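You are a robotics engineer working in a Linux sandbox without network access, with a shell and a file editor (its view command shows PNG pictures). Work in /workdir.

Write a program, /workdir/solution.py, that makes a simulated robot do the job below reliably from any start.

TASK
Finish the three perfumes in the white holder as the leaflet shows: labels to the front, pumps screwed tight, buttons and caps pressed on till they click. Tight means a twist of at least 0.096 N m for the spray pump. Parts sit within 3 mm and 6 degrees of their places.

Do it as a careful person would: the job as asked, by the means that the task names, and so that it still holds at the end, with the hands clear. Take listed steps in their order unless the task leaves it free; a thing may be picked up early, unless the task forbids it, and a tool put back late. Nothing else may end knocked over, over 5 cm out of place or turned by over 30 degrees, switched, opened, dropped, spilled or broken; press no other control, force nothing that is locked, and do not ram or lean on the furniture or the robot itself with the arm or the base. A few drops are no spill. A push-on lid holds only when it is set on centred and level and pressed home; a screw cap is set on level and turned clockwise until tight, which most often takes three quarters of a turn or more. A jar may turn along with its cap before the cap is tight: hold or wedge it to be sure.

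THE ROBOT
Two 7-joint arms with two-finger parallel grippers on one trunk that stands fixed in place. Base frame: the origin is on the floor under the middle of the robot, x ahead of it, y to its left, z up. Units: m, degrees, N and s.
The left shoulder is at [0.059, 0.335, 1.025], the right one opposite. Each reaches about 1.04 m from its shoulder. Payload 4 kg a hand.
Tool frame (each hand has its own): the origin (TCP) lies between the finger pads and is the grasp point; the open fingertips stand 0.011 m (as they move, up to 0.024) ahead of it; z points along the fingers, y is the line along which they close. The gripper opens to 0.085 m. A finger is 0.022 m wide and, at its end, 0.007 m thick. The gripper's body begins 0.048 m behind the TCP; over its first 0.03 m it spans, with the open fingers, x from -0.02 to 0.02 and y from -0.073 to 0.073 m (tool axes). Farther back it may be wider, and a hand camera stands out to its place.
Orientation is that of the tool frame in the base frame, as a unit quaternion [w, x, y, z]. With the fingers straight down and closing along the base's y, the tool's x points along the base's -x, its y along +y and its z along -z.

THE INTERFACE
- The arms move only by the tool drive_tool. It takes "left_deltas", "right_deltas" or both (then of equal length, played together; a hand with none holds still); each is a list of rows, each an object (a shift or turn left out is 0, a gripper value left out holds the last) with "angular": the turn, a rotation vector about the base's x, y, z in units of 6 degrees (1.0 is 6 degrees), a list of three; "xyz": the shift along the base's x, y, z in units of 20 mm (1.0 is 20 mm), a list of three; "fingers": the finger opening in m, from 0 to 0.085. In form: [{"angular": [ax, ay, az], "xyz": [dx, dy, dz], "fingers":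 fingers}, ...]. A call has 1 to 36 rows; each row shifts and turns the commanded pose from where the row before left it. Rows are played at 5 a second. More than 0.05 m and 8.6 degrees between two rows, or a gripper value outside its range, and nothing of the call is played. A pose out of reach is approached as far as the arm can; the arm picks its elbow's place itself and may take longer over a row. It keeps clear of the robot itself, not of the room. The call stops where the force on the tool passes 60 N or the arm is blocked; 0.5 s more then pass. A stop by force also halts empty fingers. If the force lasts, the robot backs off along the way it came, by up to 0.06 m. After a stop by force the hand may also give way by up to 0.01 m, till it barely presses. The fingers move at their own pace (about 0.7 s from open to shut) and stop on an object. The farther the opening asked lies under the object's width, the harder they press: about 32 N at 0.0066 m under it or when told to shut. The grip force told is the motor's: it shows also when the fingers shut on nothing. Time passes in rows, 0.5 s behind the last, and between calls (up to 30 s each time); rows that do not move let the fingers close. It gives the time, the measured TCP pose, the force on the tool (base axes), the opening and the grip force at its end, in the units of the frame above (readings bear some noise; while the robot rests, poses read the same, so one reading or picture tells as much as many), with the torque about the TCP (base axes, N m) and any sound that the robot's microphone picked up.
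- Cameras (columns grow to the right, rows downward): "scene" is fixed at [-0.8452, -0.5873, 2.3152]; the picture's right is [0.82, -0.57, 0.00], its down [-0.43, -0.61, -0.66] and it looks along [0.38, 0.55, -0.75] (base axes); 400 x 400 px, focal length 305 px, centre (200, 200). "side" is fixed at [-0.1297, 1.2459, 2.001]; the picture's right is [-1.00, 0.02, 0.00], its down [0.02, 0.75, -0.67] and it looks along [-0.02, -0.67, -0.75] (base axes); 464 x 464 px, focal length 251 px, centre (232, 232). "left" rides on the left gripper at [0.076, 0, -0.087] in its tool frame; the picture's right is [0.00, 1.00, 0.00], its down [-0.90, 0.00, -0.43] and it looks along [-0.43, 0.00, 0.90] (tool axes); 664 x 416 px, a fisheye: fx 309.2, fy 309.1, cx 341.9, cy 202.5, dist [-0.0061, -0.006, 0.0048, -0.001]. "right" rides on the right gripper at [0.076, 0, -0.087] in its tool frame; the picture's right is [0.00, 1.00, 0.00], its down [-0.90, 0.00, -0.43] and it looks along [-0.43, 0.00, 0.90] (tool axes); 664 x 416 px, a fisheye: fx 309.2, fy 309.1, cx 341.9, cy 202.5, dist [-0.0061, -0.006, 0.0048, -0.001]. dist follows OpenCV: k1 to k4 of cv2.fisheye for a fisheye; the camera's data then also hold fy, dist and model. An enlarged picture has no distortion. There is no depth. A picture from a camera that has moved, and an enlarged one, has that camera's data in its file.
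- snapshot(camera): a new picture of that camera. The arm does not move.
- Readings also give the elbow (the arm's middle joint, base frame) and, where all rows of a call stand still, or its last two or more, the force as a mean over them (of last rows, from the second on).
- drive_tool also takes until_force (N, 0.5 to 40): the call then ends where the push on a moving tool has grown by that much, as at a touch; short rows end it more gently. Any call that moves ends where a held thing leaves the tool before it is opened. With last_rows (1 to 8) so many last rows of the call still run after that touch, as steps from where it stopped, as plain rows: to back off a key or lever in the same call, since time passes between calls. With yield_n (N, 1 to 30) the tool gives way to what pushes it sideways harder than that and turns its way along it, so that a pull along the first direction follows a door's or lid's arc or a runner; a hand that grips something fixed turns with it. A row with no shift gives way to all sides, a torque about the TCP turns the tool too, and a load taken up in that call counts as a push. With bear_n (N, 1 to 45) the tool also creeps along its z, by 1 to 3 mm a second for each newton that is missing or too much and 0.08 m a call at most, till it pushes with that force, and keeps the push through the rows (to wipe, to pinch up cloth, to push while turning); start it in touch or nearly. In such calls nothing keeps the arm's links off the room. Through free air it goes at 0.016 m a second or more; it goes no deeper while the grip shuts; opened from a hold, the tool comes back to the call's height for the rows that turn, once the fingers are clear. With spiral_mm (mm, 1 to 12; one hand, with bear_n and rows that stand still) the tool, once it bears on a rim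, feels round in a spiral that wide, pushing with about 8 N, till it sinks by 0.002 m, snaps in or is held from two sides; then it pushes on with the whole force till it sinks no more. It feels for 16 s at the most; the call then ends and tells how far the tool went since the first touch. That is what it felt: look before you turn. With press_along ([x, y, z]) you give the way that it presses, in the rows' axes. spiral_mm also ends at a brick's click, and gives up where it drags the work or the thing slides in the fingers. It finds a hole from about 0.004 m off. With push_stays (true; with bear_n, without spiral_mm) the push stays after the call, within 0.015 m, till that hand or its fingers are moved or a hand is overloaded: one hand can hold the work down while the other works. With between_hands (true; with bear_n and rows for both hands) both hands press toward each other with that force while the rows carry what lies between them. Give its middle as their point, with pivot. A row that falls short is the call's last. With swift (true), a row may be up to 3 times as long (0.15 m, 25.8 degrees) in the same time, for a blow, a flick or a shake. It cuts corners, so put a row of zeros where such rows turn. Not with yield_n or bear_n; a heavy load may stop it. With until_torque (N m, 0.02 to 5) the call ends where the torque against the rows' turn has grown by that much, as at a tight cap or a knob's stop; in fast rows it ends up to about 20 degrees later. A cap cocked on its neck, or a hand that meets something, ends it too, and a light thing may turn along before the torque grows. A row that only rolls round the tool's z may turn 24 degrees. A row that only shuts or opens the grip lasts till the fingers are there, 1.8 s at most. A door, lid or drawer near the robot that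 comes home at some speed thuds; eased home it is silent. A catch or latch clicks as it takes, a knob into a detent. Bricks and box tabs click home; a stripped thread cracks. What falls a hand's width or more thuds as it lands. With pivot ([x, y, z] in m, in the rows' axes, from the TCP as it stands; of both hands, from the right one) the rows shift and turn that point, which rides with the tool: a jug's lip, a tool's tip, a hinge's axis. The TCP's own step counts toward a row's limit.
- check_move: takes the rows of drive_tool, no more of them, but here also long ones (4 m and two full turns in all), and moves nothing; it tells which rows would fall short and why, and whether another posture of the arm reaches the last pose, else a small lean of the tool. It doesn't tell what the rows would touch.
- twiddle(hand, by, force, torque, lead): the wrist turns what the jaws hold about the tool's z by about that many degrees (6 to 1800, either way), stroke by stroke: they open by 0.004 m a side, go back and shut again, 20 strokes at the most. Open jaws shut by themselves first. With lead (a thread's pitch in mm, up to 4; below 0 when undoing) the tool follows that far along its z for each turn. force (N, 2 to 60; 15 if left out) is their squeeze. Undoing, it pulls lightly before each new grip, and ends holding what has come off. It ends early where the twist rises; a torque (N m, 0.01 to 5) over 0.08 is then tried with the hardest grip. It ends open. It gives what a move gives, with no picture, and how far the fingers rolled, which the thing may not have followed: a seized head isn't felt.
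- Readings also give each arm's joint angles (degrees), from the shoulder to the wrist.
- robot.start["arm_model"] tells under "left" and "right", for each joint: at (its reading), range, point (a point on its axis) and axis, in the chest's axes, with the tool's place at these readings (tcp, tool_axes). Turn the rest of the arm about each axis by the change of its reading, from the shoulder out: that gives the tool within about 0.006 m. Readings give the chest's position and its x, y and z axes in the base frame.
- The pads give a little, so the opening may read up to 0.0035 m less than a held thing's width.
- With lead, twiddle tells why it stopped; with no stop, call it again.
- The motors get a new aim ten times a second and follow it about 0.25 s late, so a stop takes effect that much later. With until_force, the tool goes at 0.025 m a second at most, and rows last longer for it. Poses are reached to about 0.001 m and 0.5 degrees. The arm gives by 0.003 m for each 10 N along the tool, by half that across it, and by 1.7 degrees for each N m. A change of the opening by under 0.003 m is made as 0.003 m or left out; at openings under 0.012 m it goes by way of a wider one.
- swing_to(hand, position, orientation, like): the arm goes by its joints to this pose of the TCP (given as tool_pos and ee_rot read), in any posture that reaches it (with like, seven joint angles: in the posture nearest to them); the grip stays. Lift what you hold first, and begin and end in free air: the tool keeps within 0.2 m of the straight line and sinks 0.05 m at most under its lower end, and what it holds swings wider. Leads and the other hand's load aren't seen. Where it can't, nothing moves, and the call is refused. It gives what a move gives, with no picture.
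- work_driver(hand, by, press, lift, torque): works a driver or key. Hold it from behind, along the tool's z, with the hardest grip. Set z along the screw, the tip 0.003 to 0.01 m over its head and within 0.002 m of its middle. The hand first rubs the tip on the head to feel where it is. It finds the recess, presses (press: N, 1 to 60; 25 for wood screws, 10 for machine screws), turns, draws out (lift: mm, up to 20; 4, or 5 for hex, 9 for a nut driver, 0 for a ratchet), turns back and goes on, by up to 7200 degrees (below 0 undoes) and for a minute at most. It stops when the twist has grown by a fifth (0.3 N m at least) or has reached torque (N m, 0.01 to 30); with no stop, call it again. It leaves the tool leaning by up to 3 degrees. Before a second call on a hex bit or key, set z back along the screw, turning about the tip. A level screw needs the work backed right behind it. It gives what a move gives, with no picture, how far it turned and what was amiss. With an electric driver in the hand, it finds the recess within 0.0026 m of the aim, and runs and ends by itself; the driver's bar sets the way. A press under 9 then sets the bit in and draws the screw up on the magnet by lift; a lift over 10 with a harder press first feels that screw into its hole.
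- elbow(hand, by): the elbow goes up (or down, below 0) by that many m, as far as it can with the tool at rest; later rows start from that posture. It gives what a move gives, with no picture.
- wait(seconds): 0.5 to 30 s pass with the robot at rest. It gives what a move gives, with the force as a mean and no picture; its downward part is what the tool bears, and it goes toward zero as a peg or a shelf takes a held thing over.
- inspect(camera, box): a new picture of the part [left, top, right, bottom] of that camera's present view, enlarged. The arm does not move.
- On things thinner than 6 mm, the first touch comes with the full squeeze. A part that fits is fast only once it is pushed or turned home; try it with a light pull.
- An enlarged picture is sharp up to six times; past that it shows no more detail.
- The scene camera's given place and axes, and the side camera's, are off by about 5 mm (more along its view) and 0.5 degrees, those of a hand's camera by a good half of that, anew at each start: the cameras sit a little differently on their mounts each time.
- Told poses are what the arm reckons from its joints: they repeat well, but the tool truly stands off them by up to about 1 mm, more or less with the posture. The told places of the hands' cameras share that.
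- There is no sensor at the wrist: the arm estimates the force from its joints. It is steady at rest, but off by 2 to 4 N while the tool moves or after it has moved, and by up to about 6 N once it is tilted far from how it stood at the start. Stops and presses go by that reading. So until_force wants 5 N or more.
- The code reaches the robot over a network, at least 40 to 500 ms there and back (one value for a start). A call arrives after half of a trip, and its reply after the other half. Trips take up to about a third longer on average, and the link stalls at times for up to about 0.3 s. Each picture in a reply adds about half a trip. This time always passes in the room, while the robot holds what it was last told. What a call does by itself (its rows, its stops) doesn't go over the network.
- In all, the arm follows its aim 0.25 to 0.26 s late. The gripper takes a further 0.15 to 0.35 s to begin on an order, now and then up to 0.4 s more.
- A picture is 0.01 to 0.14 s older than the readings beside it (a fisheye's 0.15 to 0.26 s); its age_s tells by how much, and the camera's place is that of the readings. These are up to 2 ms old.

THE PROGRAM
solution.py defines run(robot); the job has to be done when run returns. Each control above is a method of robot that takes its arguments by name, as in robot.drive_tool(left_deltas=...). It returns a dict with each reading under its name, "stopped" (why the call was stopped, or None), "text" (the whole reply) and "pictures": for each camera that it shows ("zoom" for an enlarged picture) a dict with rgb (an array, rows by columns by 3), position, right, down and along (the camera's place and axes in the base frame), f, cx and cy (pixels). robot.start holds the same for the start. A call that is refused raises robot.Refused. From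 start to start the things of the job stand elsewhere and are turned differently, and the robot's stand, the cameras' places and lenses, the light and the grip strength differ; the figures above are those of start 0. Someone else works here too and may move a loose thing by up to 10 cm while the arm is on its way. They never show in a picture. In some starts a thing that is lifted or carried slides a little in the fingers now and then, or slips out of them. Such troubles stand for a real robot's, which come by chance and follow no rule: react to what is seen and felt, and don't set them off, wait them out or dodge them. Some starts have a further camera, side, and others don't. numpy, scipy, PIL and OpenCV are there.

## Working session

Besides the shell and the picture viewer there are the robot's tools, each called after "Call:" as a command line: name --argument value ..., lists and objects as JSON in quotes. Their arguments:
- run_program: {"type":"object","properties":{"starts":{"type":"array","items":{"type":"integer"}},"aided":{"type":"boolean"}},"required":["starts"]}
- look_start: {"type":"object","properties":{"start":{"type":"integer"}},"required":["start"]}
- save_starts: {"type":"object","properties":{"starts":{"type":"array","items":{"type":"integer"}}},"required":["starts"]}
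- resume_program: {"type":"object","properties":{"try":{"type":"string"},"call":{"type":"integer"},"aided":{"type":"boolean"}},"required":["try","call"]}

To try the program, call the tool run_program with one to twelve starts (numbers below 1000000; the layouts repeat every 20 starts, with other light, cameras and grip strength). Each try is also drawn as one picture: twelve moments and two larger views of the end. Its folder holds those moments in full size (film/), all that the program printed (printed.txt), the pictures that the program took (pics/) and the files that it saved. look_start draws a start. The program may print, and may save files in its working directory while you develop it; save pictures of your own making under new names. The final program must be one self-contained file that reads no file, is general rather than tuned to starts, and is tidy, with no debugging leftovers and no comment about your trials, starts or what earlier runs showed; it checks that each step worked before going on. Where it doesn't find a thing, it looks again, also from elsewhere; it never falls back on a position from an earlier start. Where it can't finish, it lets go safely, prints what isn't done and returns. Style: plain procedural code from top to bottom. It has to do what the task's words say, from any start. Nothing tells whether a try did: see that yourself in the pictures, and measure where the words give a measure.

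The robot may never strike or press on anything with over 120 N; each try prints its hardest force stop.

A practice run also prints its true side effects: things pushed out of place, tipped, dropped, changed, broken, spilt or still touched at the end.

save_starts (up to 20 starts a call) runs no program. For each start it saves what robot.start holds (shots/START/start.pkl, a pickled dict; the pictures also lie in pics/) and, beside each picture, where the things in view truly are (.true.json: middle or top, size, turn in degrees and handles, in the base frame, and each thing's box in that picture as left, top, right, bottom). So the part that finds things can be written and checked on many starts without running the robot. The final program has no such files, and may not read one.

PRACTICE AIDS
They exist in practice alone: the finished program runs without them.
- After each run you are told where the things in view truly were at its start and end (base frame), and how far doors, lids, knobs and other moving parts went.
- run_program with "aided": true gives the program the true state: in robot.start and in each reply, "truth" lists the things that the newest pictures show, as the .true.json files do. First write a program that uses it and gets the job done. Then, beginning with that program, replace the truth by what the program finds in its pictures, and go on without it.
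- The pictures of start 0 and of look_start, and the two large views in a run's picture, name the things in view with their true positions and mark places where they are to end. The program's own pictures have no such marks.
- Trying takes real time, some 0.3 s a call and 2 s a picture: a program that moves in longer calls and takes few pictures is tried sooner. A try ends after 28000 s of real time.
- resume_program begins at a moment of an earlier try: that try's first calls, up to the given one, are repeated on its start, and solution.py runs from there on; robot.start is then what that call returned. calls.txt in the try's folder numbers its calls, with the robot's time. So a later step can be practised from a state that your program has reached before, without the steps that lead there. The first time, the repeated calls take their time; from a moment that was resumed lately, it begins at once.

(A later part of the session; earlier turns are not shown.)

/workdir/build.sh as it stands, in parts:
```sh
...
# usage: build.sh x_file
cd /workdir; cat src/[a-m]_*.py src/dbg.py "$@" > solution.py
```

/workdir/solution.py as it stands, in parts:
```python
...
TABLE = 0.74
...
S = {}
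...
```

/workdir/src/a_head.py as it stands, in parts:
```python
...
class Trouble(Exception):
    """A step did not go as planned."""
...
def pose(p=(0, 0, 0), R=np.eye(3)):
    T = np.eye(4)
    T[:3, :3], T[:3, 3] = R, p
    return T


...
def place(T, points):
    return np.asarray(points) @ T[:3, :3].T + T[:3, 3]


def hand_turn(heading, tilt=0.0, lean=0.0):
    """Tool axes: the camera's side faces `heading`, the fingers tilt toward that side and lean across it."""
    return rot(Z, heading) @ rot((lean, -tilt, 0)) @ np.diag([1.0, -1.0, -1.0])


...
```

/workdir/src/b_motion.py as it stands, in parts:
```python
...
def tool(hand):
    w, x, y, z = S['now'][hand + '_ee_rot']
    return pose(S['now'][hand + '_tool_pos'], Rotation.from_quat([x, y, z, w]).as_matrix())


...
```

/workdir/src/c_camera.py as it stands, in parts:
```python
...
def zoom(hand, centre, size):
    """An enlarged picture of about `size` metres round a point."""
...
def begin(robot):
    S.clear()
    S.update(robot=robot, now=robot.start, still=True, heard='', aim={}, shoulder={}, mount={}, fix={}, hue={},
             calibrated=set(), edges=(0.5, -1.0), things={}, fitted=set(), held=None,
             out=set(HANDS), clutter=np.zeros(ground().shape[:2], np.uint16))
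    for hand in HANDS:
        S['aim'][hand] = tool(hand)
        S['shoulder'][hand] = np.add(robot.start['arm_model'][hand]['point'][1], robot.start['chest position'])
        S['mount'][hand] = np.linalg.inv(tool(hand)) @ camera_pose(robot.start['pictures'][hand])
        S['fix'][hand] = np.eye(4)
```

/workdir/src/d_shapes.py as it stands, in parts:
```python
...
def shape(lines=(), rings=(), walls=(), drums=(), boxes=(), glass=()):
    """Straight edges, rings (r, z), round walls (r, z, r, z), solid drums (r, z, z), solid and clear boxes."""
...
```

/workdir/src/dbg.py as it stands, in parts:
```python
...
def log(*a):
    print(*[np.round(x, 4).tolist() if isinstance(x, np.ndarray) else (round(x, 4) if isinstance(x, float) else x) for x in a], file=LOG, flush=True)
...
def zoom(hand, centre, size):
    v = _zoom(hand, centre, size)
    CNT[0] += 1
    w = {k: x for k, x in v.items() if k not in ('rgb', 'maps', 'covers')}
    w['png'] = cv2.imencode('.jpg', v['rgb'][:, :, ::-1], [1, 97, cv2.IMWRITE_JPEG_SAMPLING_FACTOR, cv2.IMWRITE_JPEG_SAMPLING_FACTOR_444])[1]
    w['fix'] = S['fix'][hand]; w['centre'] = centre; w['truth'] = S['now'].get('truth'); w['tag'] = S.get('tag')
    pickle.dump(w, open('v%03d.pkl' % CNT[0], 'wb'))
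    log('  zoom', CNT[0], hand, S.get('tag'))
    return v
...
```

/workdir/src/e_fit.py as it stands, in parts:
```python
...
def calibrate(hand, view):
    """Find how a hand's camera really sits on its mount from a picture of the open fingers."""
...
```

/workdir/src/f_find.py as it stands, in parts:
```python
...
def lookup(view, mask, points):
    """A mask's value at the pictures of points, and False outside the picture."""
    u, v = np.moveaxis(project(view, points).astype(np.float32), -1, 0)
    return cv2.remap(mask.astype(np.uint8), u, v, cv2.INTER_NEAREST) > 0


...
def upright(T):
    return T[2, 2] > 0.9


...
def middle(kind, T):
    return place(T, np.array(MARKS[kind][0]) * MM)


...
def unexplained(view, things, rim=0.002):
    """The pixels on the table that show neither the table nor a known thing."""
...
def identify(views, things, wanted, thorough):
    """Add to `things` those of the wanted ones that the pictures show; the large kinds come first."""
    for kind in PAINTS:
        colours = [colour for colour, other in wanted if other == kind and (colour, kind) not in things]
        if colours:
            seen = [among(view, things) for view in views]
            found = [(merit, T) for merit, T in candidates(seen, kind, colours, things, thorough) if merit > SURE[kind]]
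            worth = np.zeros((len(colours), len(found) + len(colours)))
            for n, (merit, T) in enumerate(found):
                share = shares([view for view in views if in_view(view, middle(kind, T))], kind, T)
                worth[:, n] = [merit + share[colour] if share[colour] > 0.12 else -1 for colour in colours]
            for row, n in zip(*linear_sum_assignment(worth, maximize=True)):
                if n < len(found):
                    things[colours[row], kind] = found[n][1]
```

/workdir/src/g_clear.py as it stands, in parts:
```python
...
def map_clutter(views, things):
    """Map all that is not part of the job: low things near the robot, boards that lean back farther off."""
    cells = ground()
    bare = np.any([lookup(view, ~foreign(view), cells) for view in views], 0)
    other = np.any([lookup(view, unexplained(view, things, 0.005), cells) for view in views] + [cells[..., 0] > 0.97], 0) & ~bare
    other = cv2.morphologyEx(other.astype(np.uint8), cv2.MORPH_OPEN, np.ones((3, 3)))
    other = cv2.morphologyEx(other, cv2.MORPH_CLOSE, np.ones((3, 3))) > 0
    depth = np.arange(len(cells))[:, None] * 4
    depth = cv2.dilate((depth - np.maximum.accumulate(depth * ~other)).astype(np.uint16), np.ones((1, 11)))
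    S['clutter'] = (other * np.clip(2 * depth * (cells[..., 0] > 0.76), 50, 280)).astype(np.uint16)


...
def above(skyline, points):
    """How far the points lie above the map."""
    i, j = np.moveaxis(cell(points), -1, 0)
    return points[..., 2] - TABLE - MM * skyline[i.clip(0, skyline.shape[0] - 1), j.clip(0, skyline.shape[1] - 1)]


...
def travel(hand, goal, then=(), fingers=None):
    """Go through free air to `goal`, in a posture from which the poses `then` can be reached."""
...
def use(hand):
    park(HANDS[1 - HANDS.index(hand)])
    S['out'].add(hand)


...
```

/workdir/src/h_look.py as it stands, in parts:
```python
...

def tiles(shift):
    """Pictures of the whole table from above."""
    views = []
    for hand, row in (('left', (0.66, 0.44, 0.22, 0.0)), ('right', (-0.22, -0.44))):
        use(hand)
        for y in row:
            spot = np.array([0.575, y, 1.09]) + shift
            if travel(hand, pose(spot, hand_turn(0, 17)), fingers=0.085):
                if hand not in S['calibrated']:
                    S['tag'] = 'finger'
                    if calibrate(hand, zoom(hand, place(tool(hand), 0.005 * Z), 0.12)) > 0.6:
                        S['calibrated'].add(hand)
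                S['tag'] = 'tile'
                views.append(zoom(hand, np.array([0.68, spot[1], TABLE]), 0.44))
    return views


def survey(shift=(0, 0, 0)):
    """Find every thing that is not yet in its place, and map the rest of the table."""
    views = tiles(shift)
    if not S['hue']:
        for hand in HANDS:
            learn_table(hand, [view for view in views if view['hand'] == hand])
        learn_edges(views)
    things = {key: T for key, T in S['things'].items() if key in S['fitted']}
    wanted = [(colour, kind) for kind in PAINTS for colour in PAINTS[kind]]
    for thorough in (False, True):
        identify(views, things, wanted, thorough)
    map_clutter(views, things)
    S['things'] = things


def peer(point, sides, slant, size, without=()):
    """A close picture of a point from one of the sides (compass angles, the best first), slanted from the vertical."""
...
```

View /workdir/view/a.png

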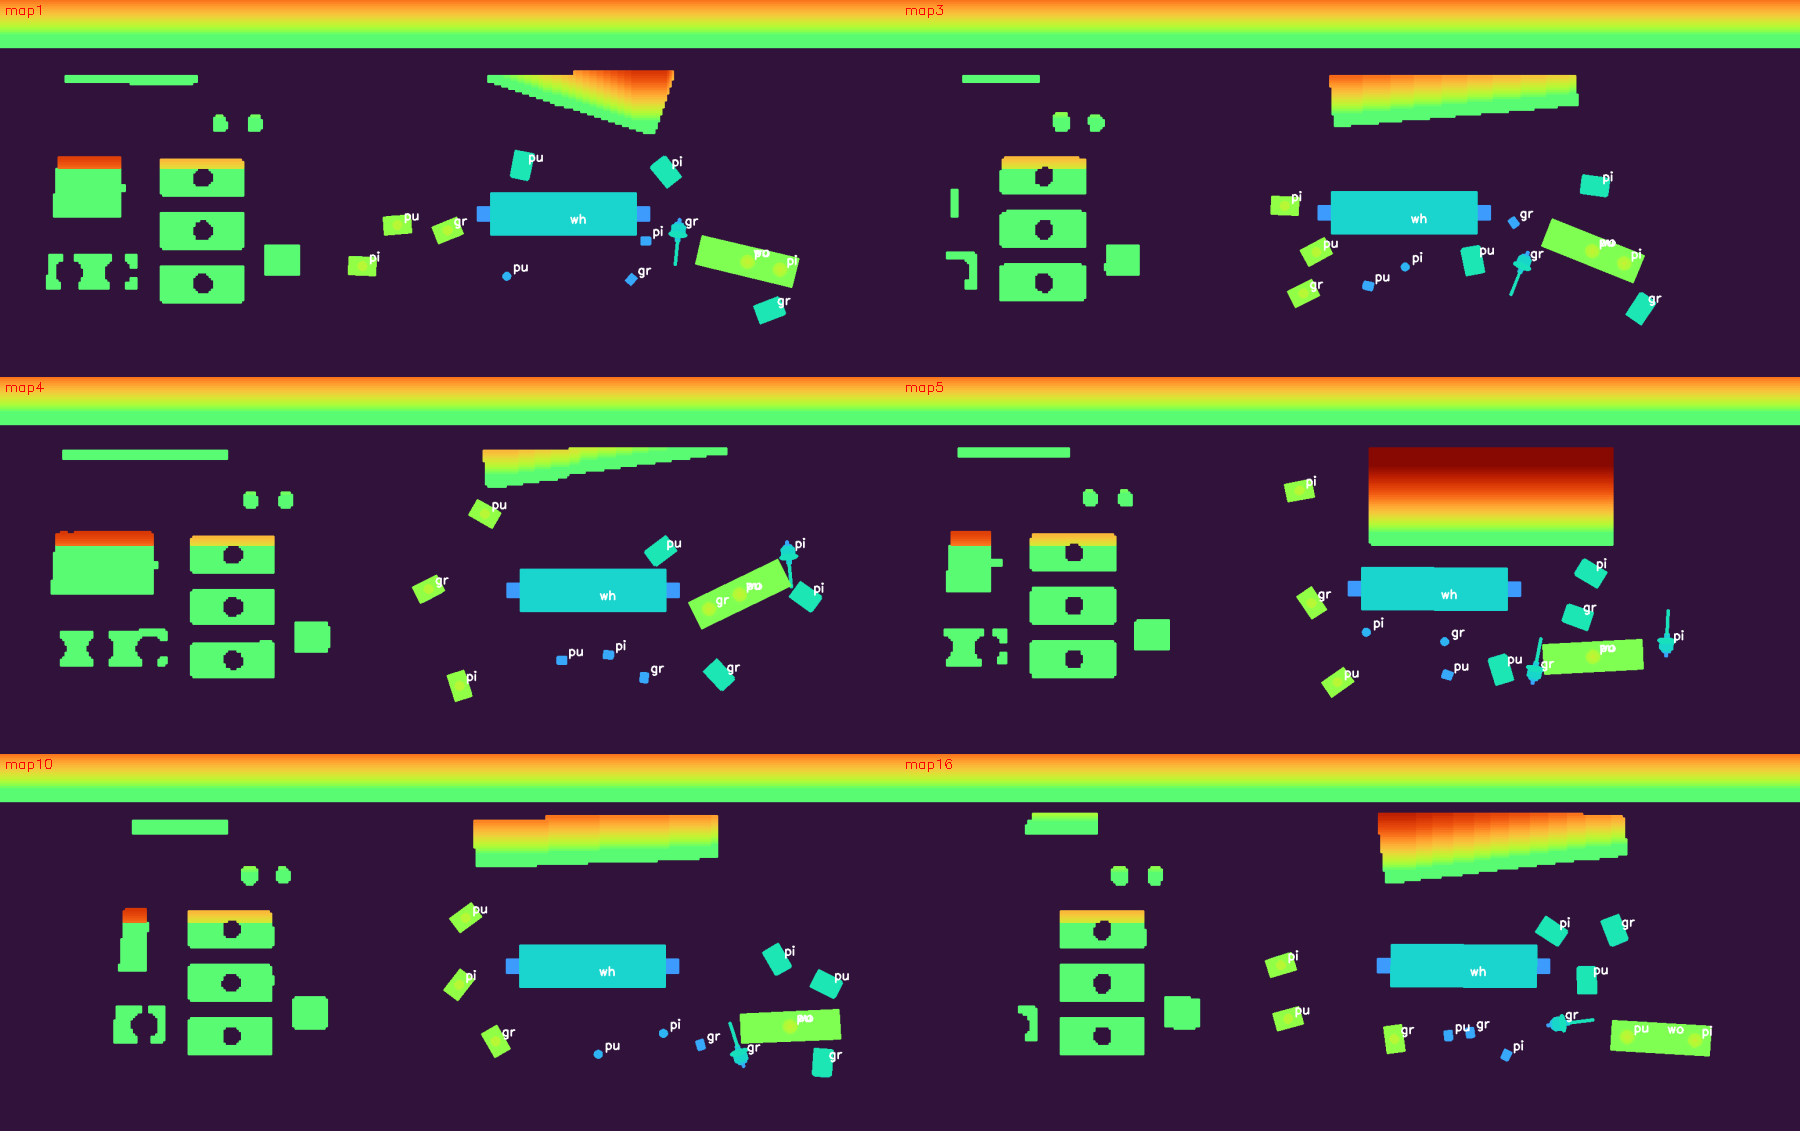

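```bash
cd /workdir && python3 - <<'EOF'
p='src/g_clear.py'; s=open(p).read()
s=s.replace('''    other = np.any([lookup(view, unexplained(view, things, 0.005), cells) for view in views] + [cells[..., 0] > 0.97], 0) & ~bare
''','''    unseen = ~np.any([lookup(view, np.ones(view['rgb'].shape[:2]), cells) for view in views], 0) & (cells[..., 0] > 0.9)
    other = (np.any([lookup(view, unexplained(view, things, 0.005), cells) for view in views], 0) | unseen) & ~bare
''')
open(p,'w').write(s)
p='src/f_find.py'; s=open(p).read()
s=s.replace("if share[colour] > 0.12 else -1","if share[colour] > 0.12 or kind == 'pump' else -1")
open(p,'w').write(s)
p='src/h_look.py'; s=open(p).read()
a=s.index('def tiles('); b=s.index('def survey(')
s=s[:a]+'''def prepare(hand):
    """Calibrate a hand's camera, with the bare table behind the fingers."""
    use(hand)
    for y in (0.44, 0.3, 0.15) if hand == 'left' else (-0.12, -0.04, -0.2):
        if travel(hand, pose((0.6, y, 1.02), hand_turn(0, 45)), fingers=0.085):
            S['tag'] = 'finger'
            if calibrate(hand, zoom(hand, place(tool(hand), 0.005 * Z), 0.12)) > 0.65:
                return
            S['fix'][hand] = np.eye(4)
    raise Trouble('the %s camera does not show its fingers' % hand)


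def tiles(shift):
    """Pictures of the whole table from above."""
    views = []
    for hand, row in (('left', (0.66, 0.44, 0.22, 0.0)), ('right', (-0.22, -0.44))):
        if hand not in S['hue']:
            prepare(hand)
        use(hand)
        for y in row:
            spot = np.array([0.575, y, 1.09]) + shift
            if travel(hand, pose(spot, hand_turn(0, 17)), fingers=0.085):
                S['tag'] = 'tile'
                views.append(zoom(hand, np.array([0.68, spot[1], TABLE]), 0.44))
    return views


'''+s[b:]
open(p,'w').write(s)
p='src/c_camera.py'; s=open(p).read()
s=s.replace("calibrated=set(), ","")
open(p,'w').write(s)
p='src/dbg.py'; s=open(p).read()
s=s.replace("w['tag'] = S.get('tag')","w['tag'] = S.get('tag'); w['world'] = {k: S.get(k) for k in ('things', 'hue', 'edges', 'held', 'fitted')}")
open(p,'w').write(s)
EOF
cat > src/x_collect.py <<'EOF'
def run(robot):
    begin(robot)
    survey()
    for key, T in sorted(S['things'].items(), key=lambda kv: -kv[1][1, 3]):
        log(key, T[:3, 3])
        kind = key[1]
        if kind in STEPS:
            d = T[:3, 0] if upright(T) else T[:3, 2]
            az = np.degrees(np.arctan2(d[1], d[0]))
            S['tag'] = key
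            for n in range(2 if kind == 'button' else 1):
                sides = [az + a + b for a in (0, 30, -30, 60, -60, 90) for b in (0, 180)]
                if n:
                    sides = [az0 + 180 + a for a in (0, 0, 30, -30, 60, -60, 90, -90)]
                v = peer(middle(kind, T), sides, 35, 0.07 if kind == 'button' else 0.15, [key])
                e = v['T'][:3, 3] - T[:3, 3]
                az0 = np.degrees(np.arctan2(e[1], e[0]))
EOF
./build.sh src/x_util.py src/x_collect.py; python3 -c "import solution"
```

```text
(no output)
```

Call:
run_program --starts '[11,12,14,15]'

```text
start 11: the program crashed; ended at 50 s after 36 calls; force stops 0; side effects: none; picture: runs/020_start11/film.png
truly, at the start (base frame, m): square bottle middle [0.52, 0.249, 0.78], turned -85.0 degrees; square bottle middle [0.581, 0.095, 0.78], turned -3.0 degrees; square bottle middle [0.59, 0.523, 0.78], turned 129.0 degrees; spray pump middle [0.665, -0.211, 0.757], turned -63.0 degrees; spray button middle [0.526, 0.193, 0.746], turned -130.0 degrees; tall overcap middle [0.766, 0.046, 0.756], turned 44.0 degrees; spray pump middle [0.574, -0.008, 0.757], turned -67.0 degrees; spray button middle [0.57, 0.274, 0.748], turned -94.0 degrees; tall overcap middle [0.775, 0.241, 0.756], turned 2.0 degrees; spray pump middle [0.658, -0.081, 0.787], turned -90.0 degrees; spray button middle [0.587, 0.228, 0.746], turned 175.0 degrees; tall overcap middle [0.542, -0.071, 0.756], turned -164.0 degrees; pump rest middle [0.658, -0.081, 0.77], turned -90.0 degrees; leaflet middle [0.941, 0.156, 0.873], turned -92.0 degrees
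truly, at the end (base frame, m): square bottle middle [0.52, 0.249, 0.78], turned -85.0 degrees; square bottle middle [0.581, 0.095, 0.78], turned -3.0 degrees; square bottle middle [0.59, 0.523, 0.78], turned 129.0 degrees; spray pump middle [0.665, -0.211, 0.757], turned -63.0 degrees; spray button middle [0.526, 0.193, 0.746], turned -130.0 degrees; tall overcap middle [0.766, 0.046, 0.756], turned 44.0 degrees; spray pump middle [0.574, -0.008, 0.757], turned -67.0 degrees; spray button middle [0.57, 0.274, 0.748], turned -94.0 degrees; tall overcap middle [0.775, 0.241, 0.756], turned 2.0 degrees; spray pump middle [0.658, -0.081, 0.787], turned -90.0 degrees; spray button middle [0.587, 0.228, 0.746], turned 175.0 degrees; tall overcap middle [0.542, -0.071, 0.756], turned -164.0 degrees; pressure gauge middle [0.605, 0.715, 0.766], turned -90.0 degrees; gauge rest middle [0.605, 0.715, 0.748], turned -90.0 degrees
Traceback (most recent call last):
  File "solution.py", line 951, in run
    survey()
    ~~~~~~^^
  File "solution.py", line 869, in survey
    identify(views, things, wanted, thorough)
    ~~~~~~~~^^^^^^^^^^^^^^^^^^^^^^^^^^^^^^^^^
  File "solution.py", line 689, in identify
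    found = [(merit, T) for merit, T in candidates(seen, kind, colours, things, thorough) if merit > SURE[kind]]
                                        ~~~~~~~~~~^^^^^^^^^^^^^^^^^^^^^^^^^^^^^^^^^^^^^^^
  File "solution.py", line 673, in candidates
    T = max((fit_near([views[n] for n in seen], kind, T, radius, turn) for T in poses), key=lambda fit: fit[0])[1]
        ~~~^^^^^^^^^^^^^^^^^^^^^^^^^^^^^^^^^^^^^^^^^^^^^^^^^^^^^^^^^^^^^^^^^^^^^^^^^^^^^^^^^^^^^^^^^^^^^^^^^^^^
  File "solution.py", line 673, in <genexpr>
    T = max((fit_near([views[n] for n in seen], kind, T, radius, turn) for T in poses), key=lambda fit: fit[0])[1]
             ~~~~~~~~^^^^^^^^^^^^^^^^^^^^^^^^^^^^^^^^^^^^^^^^^^^^^^^^^
  File "solution.py", line 618, in fit_near
    form = form_of(kind, T)
  File "solution.py", line 559, in form_of
    return SHAPES['collar' if kind == 'pump' and upright(T) else kind]
                                                 ~~~~~~~^^^
TypeError: upright() missing 2 required positional arguments: 'p' and 'heading'

start 12: the program crashed; ended at 50 s after 36 calls; force stops 0; side effects: none; picture: runs/020_start12/film.png
truly, at the start (base frame, m): square bottle middle [0.671, 0.406, 0.78], turned -78.0 degrees; square bottle middle [0.748, 0.176, 0.78], turned -113.0 degrees; square bottle middle [0.582, 0.532, 0.78], turned -104.0 degrees; spray pump middle [0.619, -0.285, 0.757], turned -63.0 degrees; spray button middle [0.544, 0.117, 0.746], turned 13.0 degrees; tall overcap middle [0.511, -0.109, 0.756], turned 54.0 degrees; spray pump middle [0.582, -0.083, 0.787], turned -87.0 degrees; spray button middle [0.573, 0.066, 0.746], turned -171.0 degrees; tall overcap middle [0.51, -0.224, 0.756], turned -104.0 degrees; spray pump middle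 [0.586, -0.141, 0.787], turned -87.0 degrees; spray button middle [0.589, 0.254, 0.746], turned 86.0 degrees; tall overcap middle [0.701, -0.16, 0.756], turned -24.0 degrees; pump rest middle [0.586, -0.141, 0.77], turned -87.0 degrees
truly, at the end (base frame, m): square bottle middle [0.671, 0.406, 0.78], turned -78.0 degrees; square bottle middle [0.748, 0.176, 0.78], turned -113.0 degrees; square bottle middle [0.582, 0.532, 0.78], turned -104.0 degrees; spray pump middle [0.619, -0.285, 0.757], turned -63.0 degrees; spray button middle [0.544, 0.117, 0.746], turned 13.0 degrees; tall overcap middle [0.511, -0.109, 0.756], turned 54.0 degrees; spray pump middle [0.582, -0.083, 0.787], turned -87.0 degrees; spray button middle [0.573, 0.066, 0.746], turned -171.0 degrees; tall overcap middle [0.51, -0.224, 0.756], turned -104.0 degrees; spray pump middle [0.586, -0.141, 0.787], turned -87.0 degrees; spray button middle [0.589, 0.254, 0.746], turned 86.0 degrees; tall overcap middle [0.701, -0.16, 0.756], turned -24.0 degrees; pressure gauge middle [0.605, 0.615, 0.766], turned -90.0 degrees; gauge rest middle [0.605, 0.615, 0.748], turned -90.0 degrees; inlet frame middle [0.565, 0.75, 0.746], turned -90.0 degrees; inlet frame middle [0.655, 0.75, 0.746], turned -90.0 degrees
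Traceback (most recent call last):
  File "solution.py", line 951, in run
    survey()
    ~~~~~~^^
  File "solution.py", line 869, in survey
    identify(views, things, wanted, thorough)
    ~~~~~~~~^^^^^^^^^^^^^^^^^^^^^^^^^^^^^^^^^
  File "solution.py", line 689, in identify
    found = [(merit, T) for merit, T in candidates(seen, kind, colours, things, thorough) if merit > SURE[kind]]
                                        ~~~~~~~~~~^^^^^^^^^^^^^^^^^^^^^^^^^^^^^^^^^^^^^^^
  File "solution.py", line 673, in candidates
    T = max((fit_near([views[n] for n in seen], kind, T, radius, turn) for T in poses), key=lambda fit: fit[0])[1]
        ~~~^^^^^^^^^^^^^^^^^^^^^^^^^^^^^^^^^^^^^^^^^^^^^^^^^^^^^^^^^^^^^^^^^^^^^^^^^^^^^^^^^^^^^^^^^^^^^^^^^^^^
  File "solution.py", line 673, in <genexpr>
    T = max((fit_near([views[n] for n in seen], kind, T, radius, turn) for T in poses), key=lambda fit: fit[0])[1]
             ~~~~~~~~^^^^^^^^^^^^^^^^^^^^^^^^^^^^^^^^^^^^^^^^^^^^^^^^^
  File "solution.py", line 618, in fit_near
    form = form_of(kind, T)
  File "solution.py", line 559, in form_of
    return SHAPES['collar' if kind == 'pump' and upright(T) else kind]
                                                 ~~~~~~~^^^
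TypeError: upright() missing 2 required positional arguments: 'p' and 'heading'

start 14: the program crashed; ended at 41 s after 36 calls; force stops 0; side effects: none; picture: runs/020_start14/film.png
truly, at the start (base frame, m): square bottle middle [0.796, 0.099, 0.78], turned 143.0 degrees; square bottle middle [0.773, 0.351, 0.78], turned -29.0 degrees; square bottle middle [0.76, 0.212, 0.78], turned 116.0 degrees; spray pump middle [0.637, -0.346, 0.758], turned 126.0 degrees; spray button middle [0.616, 0.089, 0.748], turned -59.0 degrees; tall overcap middle [0.721, -0.142, 0.756], turned -176.0 degrees; spray pump middle [0.557, -0.091, 0.758], turned 148.0 degrees; spray button middle [0.562, -0.007, 0.746], turned 61.0 degrees; tall overcap middle [0.722, -0.067, 0.756], turned -171.0 degrees; spray pump middle [0.575, -0.23, 0.787], turned -90.0 degrees; spray button middle [0.581, 0.069, 0.746], turned -59.0 degrees; tall overcap middle [0.828, -0.256, 0.756], turned 31.0 degrees; pump rest middle [0.575, -0.23, 0.77], turned -90.0 degrees
truly, at the end (base frame, m): square bottle middle [0.796, 0.099, 0.78], turned 143.0 degrees; square bottle middle [0.773, 0.351, 0.78], turned -29.0 degrees; square bottle middle [0.76, 0.212, 0.78], turned 116.0 degrees; spray pump middle [0.637, -0.346, 0.758], turned 126.0 degrees; spray button middle [0.616, 0.089, 0.748], turned -59.0 degrees; tall overcap middle [0.721, -0.142, 0.756], turned -176.0 degrees; spray pump middle [0.557, -0.091, 0.758], turned 148.0 degrees; spray button middle [0.562, -0.007, 0.746], turned 61.0 degrees; tall overcap middle [0.722, -0.067, 0.756], turned -171.0 degrees; spray pump middle [0.575, -0.23, 0.787], turned -90.0 degrees; spray button middle [0.581, 0.069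, 0.746], turned -59.0 degrees; tall overcap middle [0.828, -0.256, 0.756], turned 31.0 degrees; pressure gauge middle [0.605, 0.565, 0.766], turned -90.0 degrees; gauge rest middle [0.605, 0.565, 0.748], turned -90.0 degrees; inlet frame middle [0.565, 0.7, 0.746], turned -90.0 degrees; pump rest middle [0.575, -0.23, 0.77], turned -90.0 degrees
Traceback (most recent call last):
  File "solution.py", line 951, in run
    survey()
    ~~~~~~^^
  File "solution.py", line 869, in survey
    identify(views, things, wanted, thorough)
    ~~~~~~~~^^^^^^^^^^^^^^^^^^^^^^^^^^^^^^^^^
  File "solution.py", line 689, in identify
    found = [(merit, T) for merit, T in candidates(seen, kind, colours, things, thorough) if merit > SURE[kind]]
                                        ~~~~~~~~~~^^^^^^^^^^^^^^^^^^^^^^^^^^^^^^^^^^^^^^^
  File "solution.py", line 673, in candidates
    T = max((fit_near([views[n] for n in seen], kind, T, radius, turn) for T in poses), key=lambda fit: fit[0])[1]
        ~~~^^^^^^^^^^^^^^^^^^^^^^^^^^^^^^^^^^^^^^^^^^^^^^^^^^^^^^^^^^^^^^^^^^^^^^^^^^^^^^^^^^^^^^^^^^^^^^^^^^^^
  File "solution.py", line 673, in <genexpr>
    T = max((fit_near([views[n] for n in seen], kind, T, radius, turn) for T in poses), key=lambda fit: fit[0])[1]
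             ~~~~~~~~^^^^^^^^^^^^^^^^^^^^^^^^^^^^^^^^^^^^^^^^^^^^^^^^^
  File "solution.py", line 618, in fit_near
    form = form_of(kind, T)
  File "solution.py", line 559, in form_of
    return SHAPES['collar' if kind == 'pump' and upright(T) else kind]
                                                 ~~~~~~~^^^
TypeError: upright() missing 2 required positional arguments: 'p' and 'heading'

start 15: the program crashed; ended at 42 s after 36 calls; force stops 0; side effects: none; picture: runs/020_start15/film.png
truly, at the start (base frame, m): square bottle middle [0.565, 0.203, 0.78], turned 15.0 degrees; square bottle middle [0.778, 0.0, 0.78], turned 152.0 degrees; square bottle middle [0.579, 0.384, 0.78], turned -35.0 degrees; spray pump middle [0.624, -0.277, 0.787], turned -79.0 degrees; spray button middle [0.608, 0.138, 0.746], turned 76.0 degrees; tall overcap middle [0.745, -0.193, 0.756], turned -101.0 degrees; spray pump middle [0.593, -0.088, 0.758], turned -62.0 degrees; spray button middle [0.511, 0.119, 0.748], turned -79.0 degrees; tall overcap middle [0.784, -0.066, 0.756], turned 87.0 degrees; spray pump middle [0.612, -0.22, 0.787], turned -79.0 degrees; spray button middle [0.588, 0.079, 0.748], turned -78.0 degrees; tall overcap middle [0.605, 0.032, 0.756], turned 88.0 degrees; pump rest middle [0.612, -0.22, 0.77], turned -79.0 degrees
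truly, at the end (base frame, m): square bottle middle [0.565, 0.203, 0.78], turned 15.0 degrees; square bottle middle [0.778, 0.0, 0.78], turned 152.0 degrees; square bottle middle [0.579, 0.384, 0.78], turned -35.0 degrees; spray pump middle [0.624, -0.277, 0.787], turned -79.0 degrees; spray button middle [0.608, 0.138, 0.746], turned 76.0 degrees; tall overcap middle [0.745, -0.193, 0.756], turned -101.0 degrees; spray pump middle [0.593, -0.088, 0.758], turned -62.0 degrees; spray button middle [0.511, 0.119, 0.748], turned -79.0 degrees; tall overcap middle [0.784, -0.066, 0.756], turned 87.0 degrees; spray pump middle [0.612, -0.22, 0.787], turned -79.0 degrees; spray button middle [0.588, 0.079, 0.748], turned -78.0 degrees; tall overcap middle [0.605, 0.032, 0.756], turned 88.0 degrees; pressure gauge middle [0.605, 0.565, 0.766], turned -90.0 degrees; gauge rest middle [0.605, 0.565, 0.748], turned -90.0 degrees; inlet frame middle [0.565, 0.7, 0.746], turned -90.0 degrees; pump rest middle [0.612, -0.22, 0.77], turned -79.0 degrees
Traceback (most recent call last):
  File "solution.py", line 951, in run
    survey()
    ~~~~~~^^
  File "solution.py", line 869, in survey
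    identify(views, things, wanted, thorough)
    ~~~~~~~~^^^^^^^^^^^^^^^^^^^^^^^^^^^^^^^^^
  File "solution.py", line 689, in identify
    found = [(merit, T) for merit, T in candidates(seen, kind, colours, things, thorough) if merit > SURE[kind]]
                                        ~~~~~~~~~~^^^^^^^^^^^^^^^^^^^^^^^^^^^^^^^^^^^^^^^
  File "solution.py", line 673, in candidates
    T = max((fit_near([views[n] for n in seen], kind, T, radius, turn) for T in poses), key=lambda fit: fit[0])[1]
        ~~~^^^^^^^^^^^^^^^^^^^^^^^^^^^^^^^^^^^^^^^^^^^^^^^^^^^^^^^^^^^^^^^^^^^^^^^^^^^^^^^^^^^^^^^^^^^^^^^^^^^^
  File "solution.py", line 673, in <genexpr>
    T = max((fit_near([views[n] for n in seen], kind, T, radius, turn) for T in poses), key=lambda fit: fit[0])[1]
             ~~~~~~~~^^^^^^^^^^^^^^^^^^^^^^^^^^^^^^^^^^^^^^^^^^^^^^^^^
  File "solution.py", line 618, in fit_near
    form = form_of(kind, T)
  File "solution.py", line 559, in form_of
    return SHAPES['collar' if kind == 'pump' and upright(T) else kind]
                                                 ~~~~~~~^^^
TypeError: upright() missing 2 required positional arguments: 'p' and 'heading'
```

```bash
cd /workdir; ls; wc -l src/*; cat build.sh; cat src/a_head.py src/b_motion.py src/c_camera.py
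```

```text
build.sh
cal.pkl
cal.py
data.py
dev.py
devlib.py
fing.py
fing2.py
load.py
log.txt
m2.py
meas.py
mont.py
pics
rect.py
runs
seg0.py
shots
solution.py
src
start0
t1.py
t2.py
t3.py
t4.py
t5.py
t6.py
t7.py
t8.py
tl.py
view
vis0.py
vw.py
   86 src/a_head.py
   89 src/b_motion.py
   55 src/c_camera.py
  122 src/d_shapes.py
   31 src/dbg.py
  120 src/e_fit.py
  224 src/f_find.py
  131 src/g_clear.py
   64 src/h_look.py
   17 src/x_collect.py
   48 src/x_exp1.py
   19 src/x_exp2.py
   34 src/x_exp3.py
   11 src/x_exp4.py
   25 src/x_exp5.py
   16 src/x_exp6.py
    8 src/x_exp7.py
   26 src/x_util.py
 1126 total
#!/bin/bash
# usage: build.sh x_file
cd /workdir; cat src/[a-m]_*.py src/dbg.py "$@" > solution.py
import functools
import itertools

import cv2
import numpy as np
from scipy.ndimage import map_coordinates
from scipy.optimize import linear_sum_assignment
from scipy.spatial.transform import Rotation

HANDS = ('left', 'right')
X, Y, Z = np.eye(3)
TABLE = 0.74
TRANSIT = 0.95
WRIST = 0.3095
MAP = (0.3, -0.8), (1.1, 1.0)
MM = 0.001
FAINT = 0.3
S = {}

# The leaflet: the steps in their order, and for each perfume the place of its pocket along the holder.
STEPS = ('bottle', 'pump', 'button', 'cap')
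POCKETS = {'pink': 0.08, 'green': 0.0, 'purple': -0.08}

# Tones against the table's (log brightness, red over green, green over blue). The pink perfume takes the
# gold pump and button, the green one the silver and the purple one the black.
METALS = {'pink': (-0.3, 0.08, 0.28), 'green': (-0.05, -0.06, -0.23), 'purple': (-1.0, -0.06, -0.25)}
PAINTS = {'holder': {'white': (-0.4, -0.5, 0.18)}, 'rest': {'wooden': (-0.12, 0.12, 0.0)},
          'cap': {'pink': (0.1, 0.33, -0.43), 'green': (-0.53, -0.62, 0.27), 'purple': (-0.39, 0.28, -0.93)},
          'bottle': {'pink': (-0.6, 0.35, -0.15), 'green': (-0.68, -0.19, 0.06), 'purple': (-0.73, 0.0, -0.36)},
          'pump': METALS, 'button': METALS}
HOLDER, REST = ('white', 'holder'), ('wooden', 'rest')
SURE = {'holder': 0.85, 'rest': 0.65, 'cap': 0.65, 'bottle': 0.6, 'pump': 0.66, 'button': 0.4}
MARGINS = (1, 3, 5, 8)


class Trouble(Exception):
    """A step did not go as planned."""


# ---------------------------------------------------------------- geometry

def unit(v):
    return v / np.maximum(np.linalg.norm(v, axis=-1, keepdims=True), 1e-12)


def wrap(angle):
    return (angle + 180) % 360 - 180


def rot(axis, degrees=1.0):
    return Rotation.from_rotvec(np.radians(degrees) * np.asarray(axis, float)).as_matrix()


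def rotvec(R):
    return np.degrees(Rotation.from_matrix(R).as_rotvec())


def pose(p=(0, 0, 0), R=np.eye(3)):
    T = np.eye(4)
    T[:3, :3], T[:3, 3] = R, p
    return T


def moved(T, shift):
    return pose(T[:3, 3] + shift, T[:3, :3])


def at_height(T, z):
    return moved(T, (z - T[2, 3]) * Z)


def place(T, points):
    return np.asarray(points) @ T[:3, :3].T + T[:3, 3]


def hand_turn(heading, tilt=0.0, lean=0.0):
    """Tool axes: the camera's side faces `heading`, the fingers tilt toward that side and lean across it."""
    return rot(Z, heading) @ rot((lean, -tilt, 0)) @ np.diag([1.0, -1.0, -1.0])


def hand_angles(R):
    x, y, z, w = Rotation.from_matrix(R @ np.diag([1.0, -1.0, -1.0])).as_quat()
    heading = wrap(2 * np.degrees(np.arctan2(z, w)))
    lean, tilt, _ = rotvec(rot(Z, -heading) @ R @ np.diag([1.0, -1.0, -1.0]))
    return np.array([heading, -tilt, lean])


# ------------------------------------------------------------------ motion

def tool(hand):
    w, x, y, z = S['now'][hand + '_ee_rot']
    return pose(S['now'][hand + '_tool_pos'], Rotation.from_quat([x, y, z, w]).as_matrix())


def width(hand):
    return S['now'][hand + '_width']


def force(hand):
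    return np.array(S['now'][hand + '_contact_force'])


def note(hand, reply, aim=None):
    """Keep a reply's readings, and the pose from which the hand's next rows start."""
    S['now'], S['still'] = reply, False
    S['heard'] += str(reply.get('heard') or '')
    S['aim'][hand] = tool(hand) if aim is None or reply['stopped'] else aim
    return reply


def rows_through(start, path, step=np.inf, turn=np.inf):
    rows = []
    for T in path:
        shift, spin = T[:3, 3] - start[:3, 3], rotvec(T[:3, :3] @ start[:3, :3].T)
        n = int(max(1, np.ceil(np.linalg.norm(shift) / step), np.ceil(np.linalg.norm(spin) / turn)))
        rows += [({'xyz': list(shift / n / 0.02), 'angular': list(spin / n / 6)},
                  pose(start[:3, 3] + shift * k / n, rot(spin * k / n) @ start[:3, :3])) for k in range(1, n + 1)]
        start = T
    return rows


def drive(hand, path, step=0.04, fingers=None, **options):
    rows = rows_through(S['aim'][hand], path, step, 8.0)
    for first in range(0, len(rows), 36):
        part = rows[first:first + 36]
        deltas = [row if fingers is None else dict(row, fingers=float(fingers)) for row, _ in part]
        reply = note(hand, S['robot'].drive_tool(**{hand + '_deltas': deltas}, **options), part[-1][1])
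        if reply['stopped']:
            break
    return reply


def grip(hand, opening):
    reply = S['robot'].drive_tool(**{hand + '_deltas': [{'fingers': float(opening)}]})
    return note(hand, reply, S['aim'][hand])


def rest(hand):
    """Let the arm come to a standstill before a picture or a fine reading."""
    if not S['still']:
        note(hand, S['robot'].wait(seconds=0.7), S['aim'][hand])
        S['still'] = True
        if np.linalg.norm(S['aim'][hand][:3, 3] - tool(hand)[:3, 3]) > 0.003 and np.linalg.norm(force(hand)) < 6:
            S['aim'][hand] = tool(hand)


def settle(hand, goal, within=0.0004):
    """Take out the small error that the arm leaves at the end of a move."""
    for _ in range(3):
        rest(hand)
        miss = goal[:3, 3] - tool(hand)[:3, 3]
        if np.linalg.norm(miss) < within:
            break
        drive(hand, [moved(S['aim'][hand], miss * 0.8)])


def stretch(hand, T):
    return np.linalg.norm(T[:3, 3] - WRIST * T[:3, 2] - S['shoulder'][hand])


def in_reach(hand, T):
    return 0.29 < stretch(hand, T) < 0.727


def bearing(hand, p):
    dx, dy = (np.asarray(p) - S['shoulder'][hand])[:2]
    return np.degrees(np.arctan2(dy, dx))


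def feasible(hand, path):
    rows = [row for row, _ in rows_through(S['aim'][hand], path)]
    try:
        return 'fall short' not in S['robot'].check_move(**{hand + '_deltas': rows})['text']
    except S['robot'].Refused:
        return False

# ----------------------------------------------------------------- cameras

def camera_pose(picture):
    return pose(picture['position'], np.column_stack([picture[k] for k in ('right', 'down', 'along')]))


def corrected(hand, picture):
    """A picture with its camera's pose put right by the hand's calibration."""
    return dict(picture, T=camera_pose(picture) @ S['fix'][hand])


def project(view, points):
    x, y, z = np.moveaxis((np.asarray(points) - view['T'][:3, 3]) @ view['T'][:3, :3], -1, 0)
    if view.get('model') == 'fisheye':
        r = np.maximum(np.hypot(x, y), 1e-9)
        angle = np.arctan2(r, z)
        scale = angle * (1 + sum(k * angle ** (2 * n + 2) for n, k in enumerate(view['dist']))) / r
    else:
        scale = 1 / np.maximum(z, 1e-3)
    return np.stack([view['f'] * x * scale + view['cx'], view.get('fy', view['f']) * y * scale + view['cy']], -1) - 0.5


def cast(view, pixels, z):
    """Where the rays through pixels of an enlarged picture meet the height z."""
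    flat = (np.asarray(pixels, float) + 0.5 - [view['cx'], view['cy']]) / view['f']
    rays = np.concatenate([flat, np.ones_like(flat[..., :1])], -1) @ view['T'][:3, :3].T
    return view['T'][:3, 3] + rays * (z - view['T'][2, 3]) / np.minimum(rays[..., 2:], -1e-3)


def zoom(hand, centre, size):
    """An enlarged picture of about `size` metres round a point."""
    rest(hand)
    lens = S['robot'].start['pictures'][hand]
    view = dict(lens, T=tool(hand) @ S['mount'][hand] @ S['fix'][hand])
    half = lens['f'] * np.arctan(size / 2 / np.linalg.norm(centre - view['T'][:3, 3]))
    limits = np.array(lens['rgb'].shape[1::-1])
    middle = np.clip(project(view, centre), 10, limits - 10)
    box = np.r_[np.maximum(middle - half, 0), np.minimum(middle + half, limits)]
    reply = S['robot'].inspect(camera=hand, box=[int(round(v)) for v in box])
    return dict(corrected(hand, reply['pictures']['zoom']), hand=hand, tool=tool(hand), width=width(hand),
                maps={}, covers=[(shape(boxes=jaws(width(hand))), tool(hand))])


def begin(robot):
    S.clear()
    S.update(robot=robot, now=robot.start, still=True, heard='', aim={}, shoulder={}, mount={}, fix={}, hue={},
             edges=(0.5, -1.0), things={}, fitted=set(), held=None,
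             out=set(HANDS), clutter=np.zeros(ground().shape[:2], np.uint16))
    for hand in HANDS:
        S['aim'][hand] = tool(hand)
        S['shoulder'][hand] = np.add(robot.start['arm_model'][hand]['point'][1], robot.start['chest position'])
        S['mount'][hand] = np.linalg.inv(tool(hand)) @ camera_pose(robot.start['pictures'][hand])
        S['fix'][hand] = np.eye(4)
```

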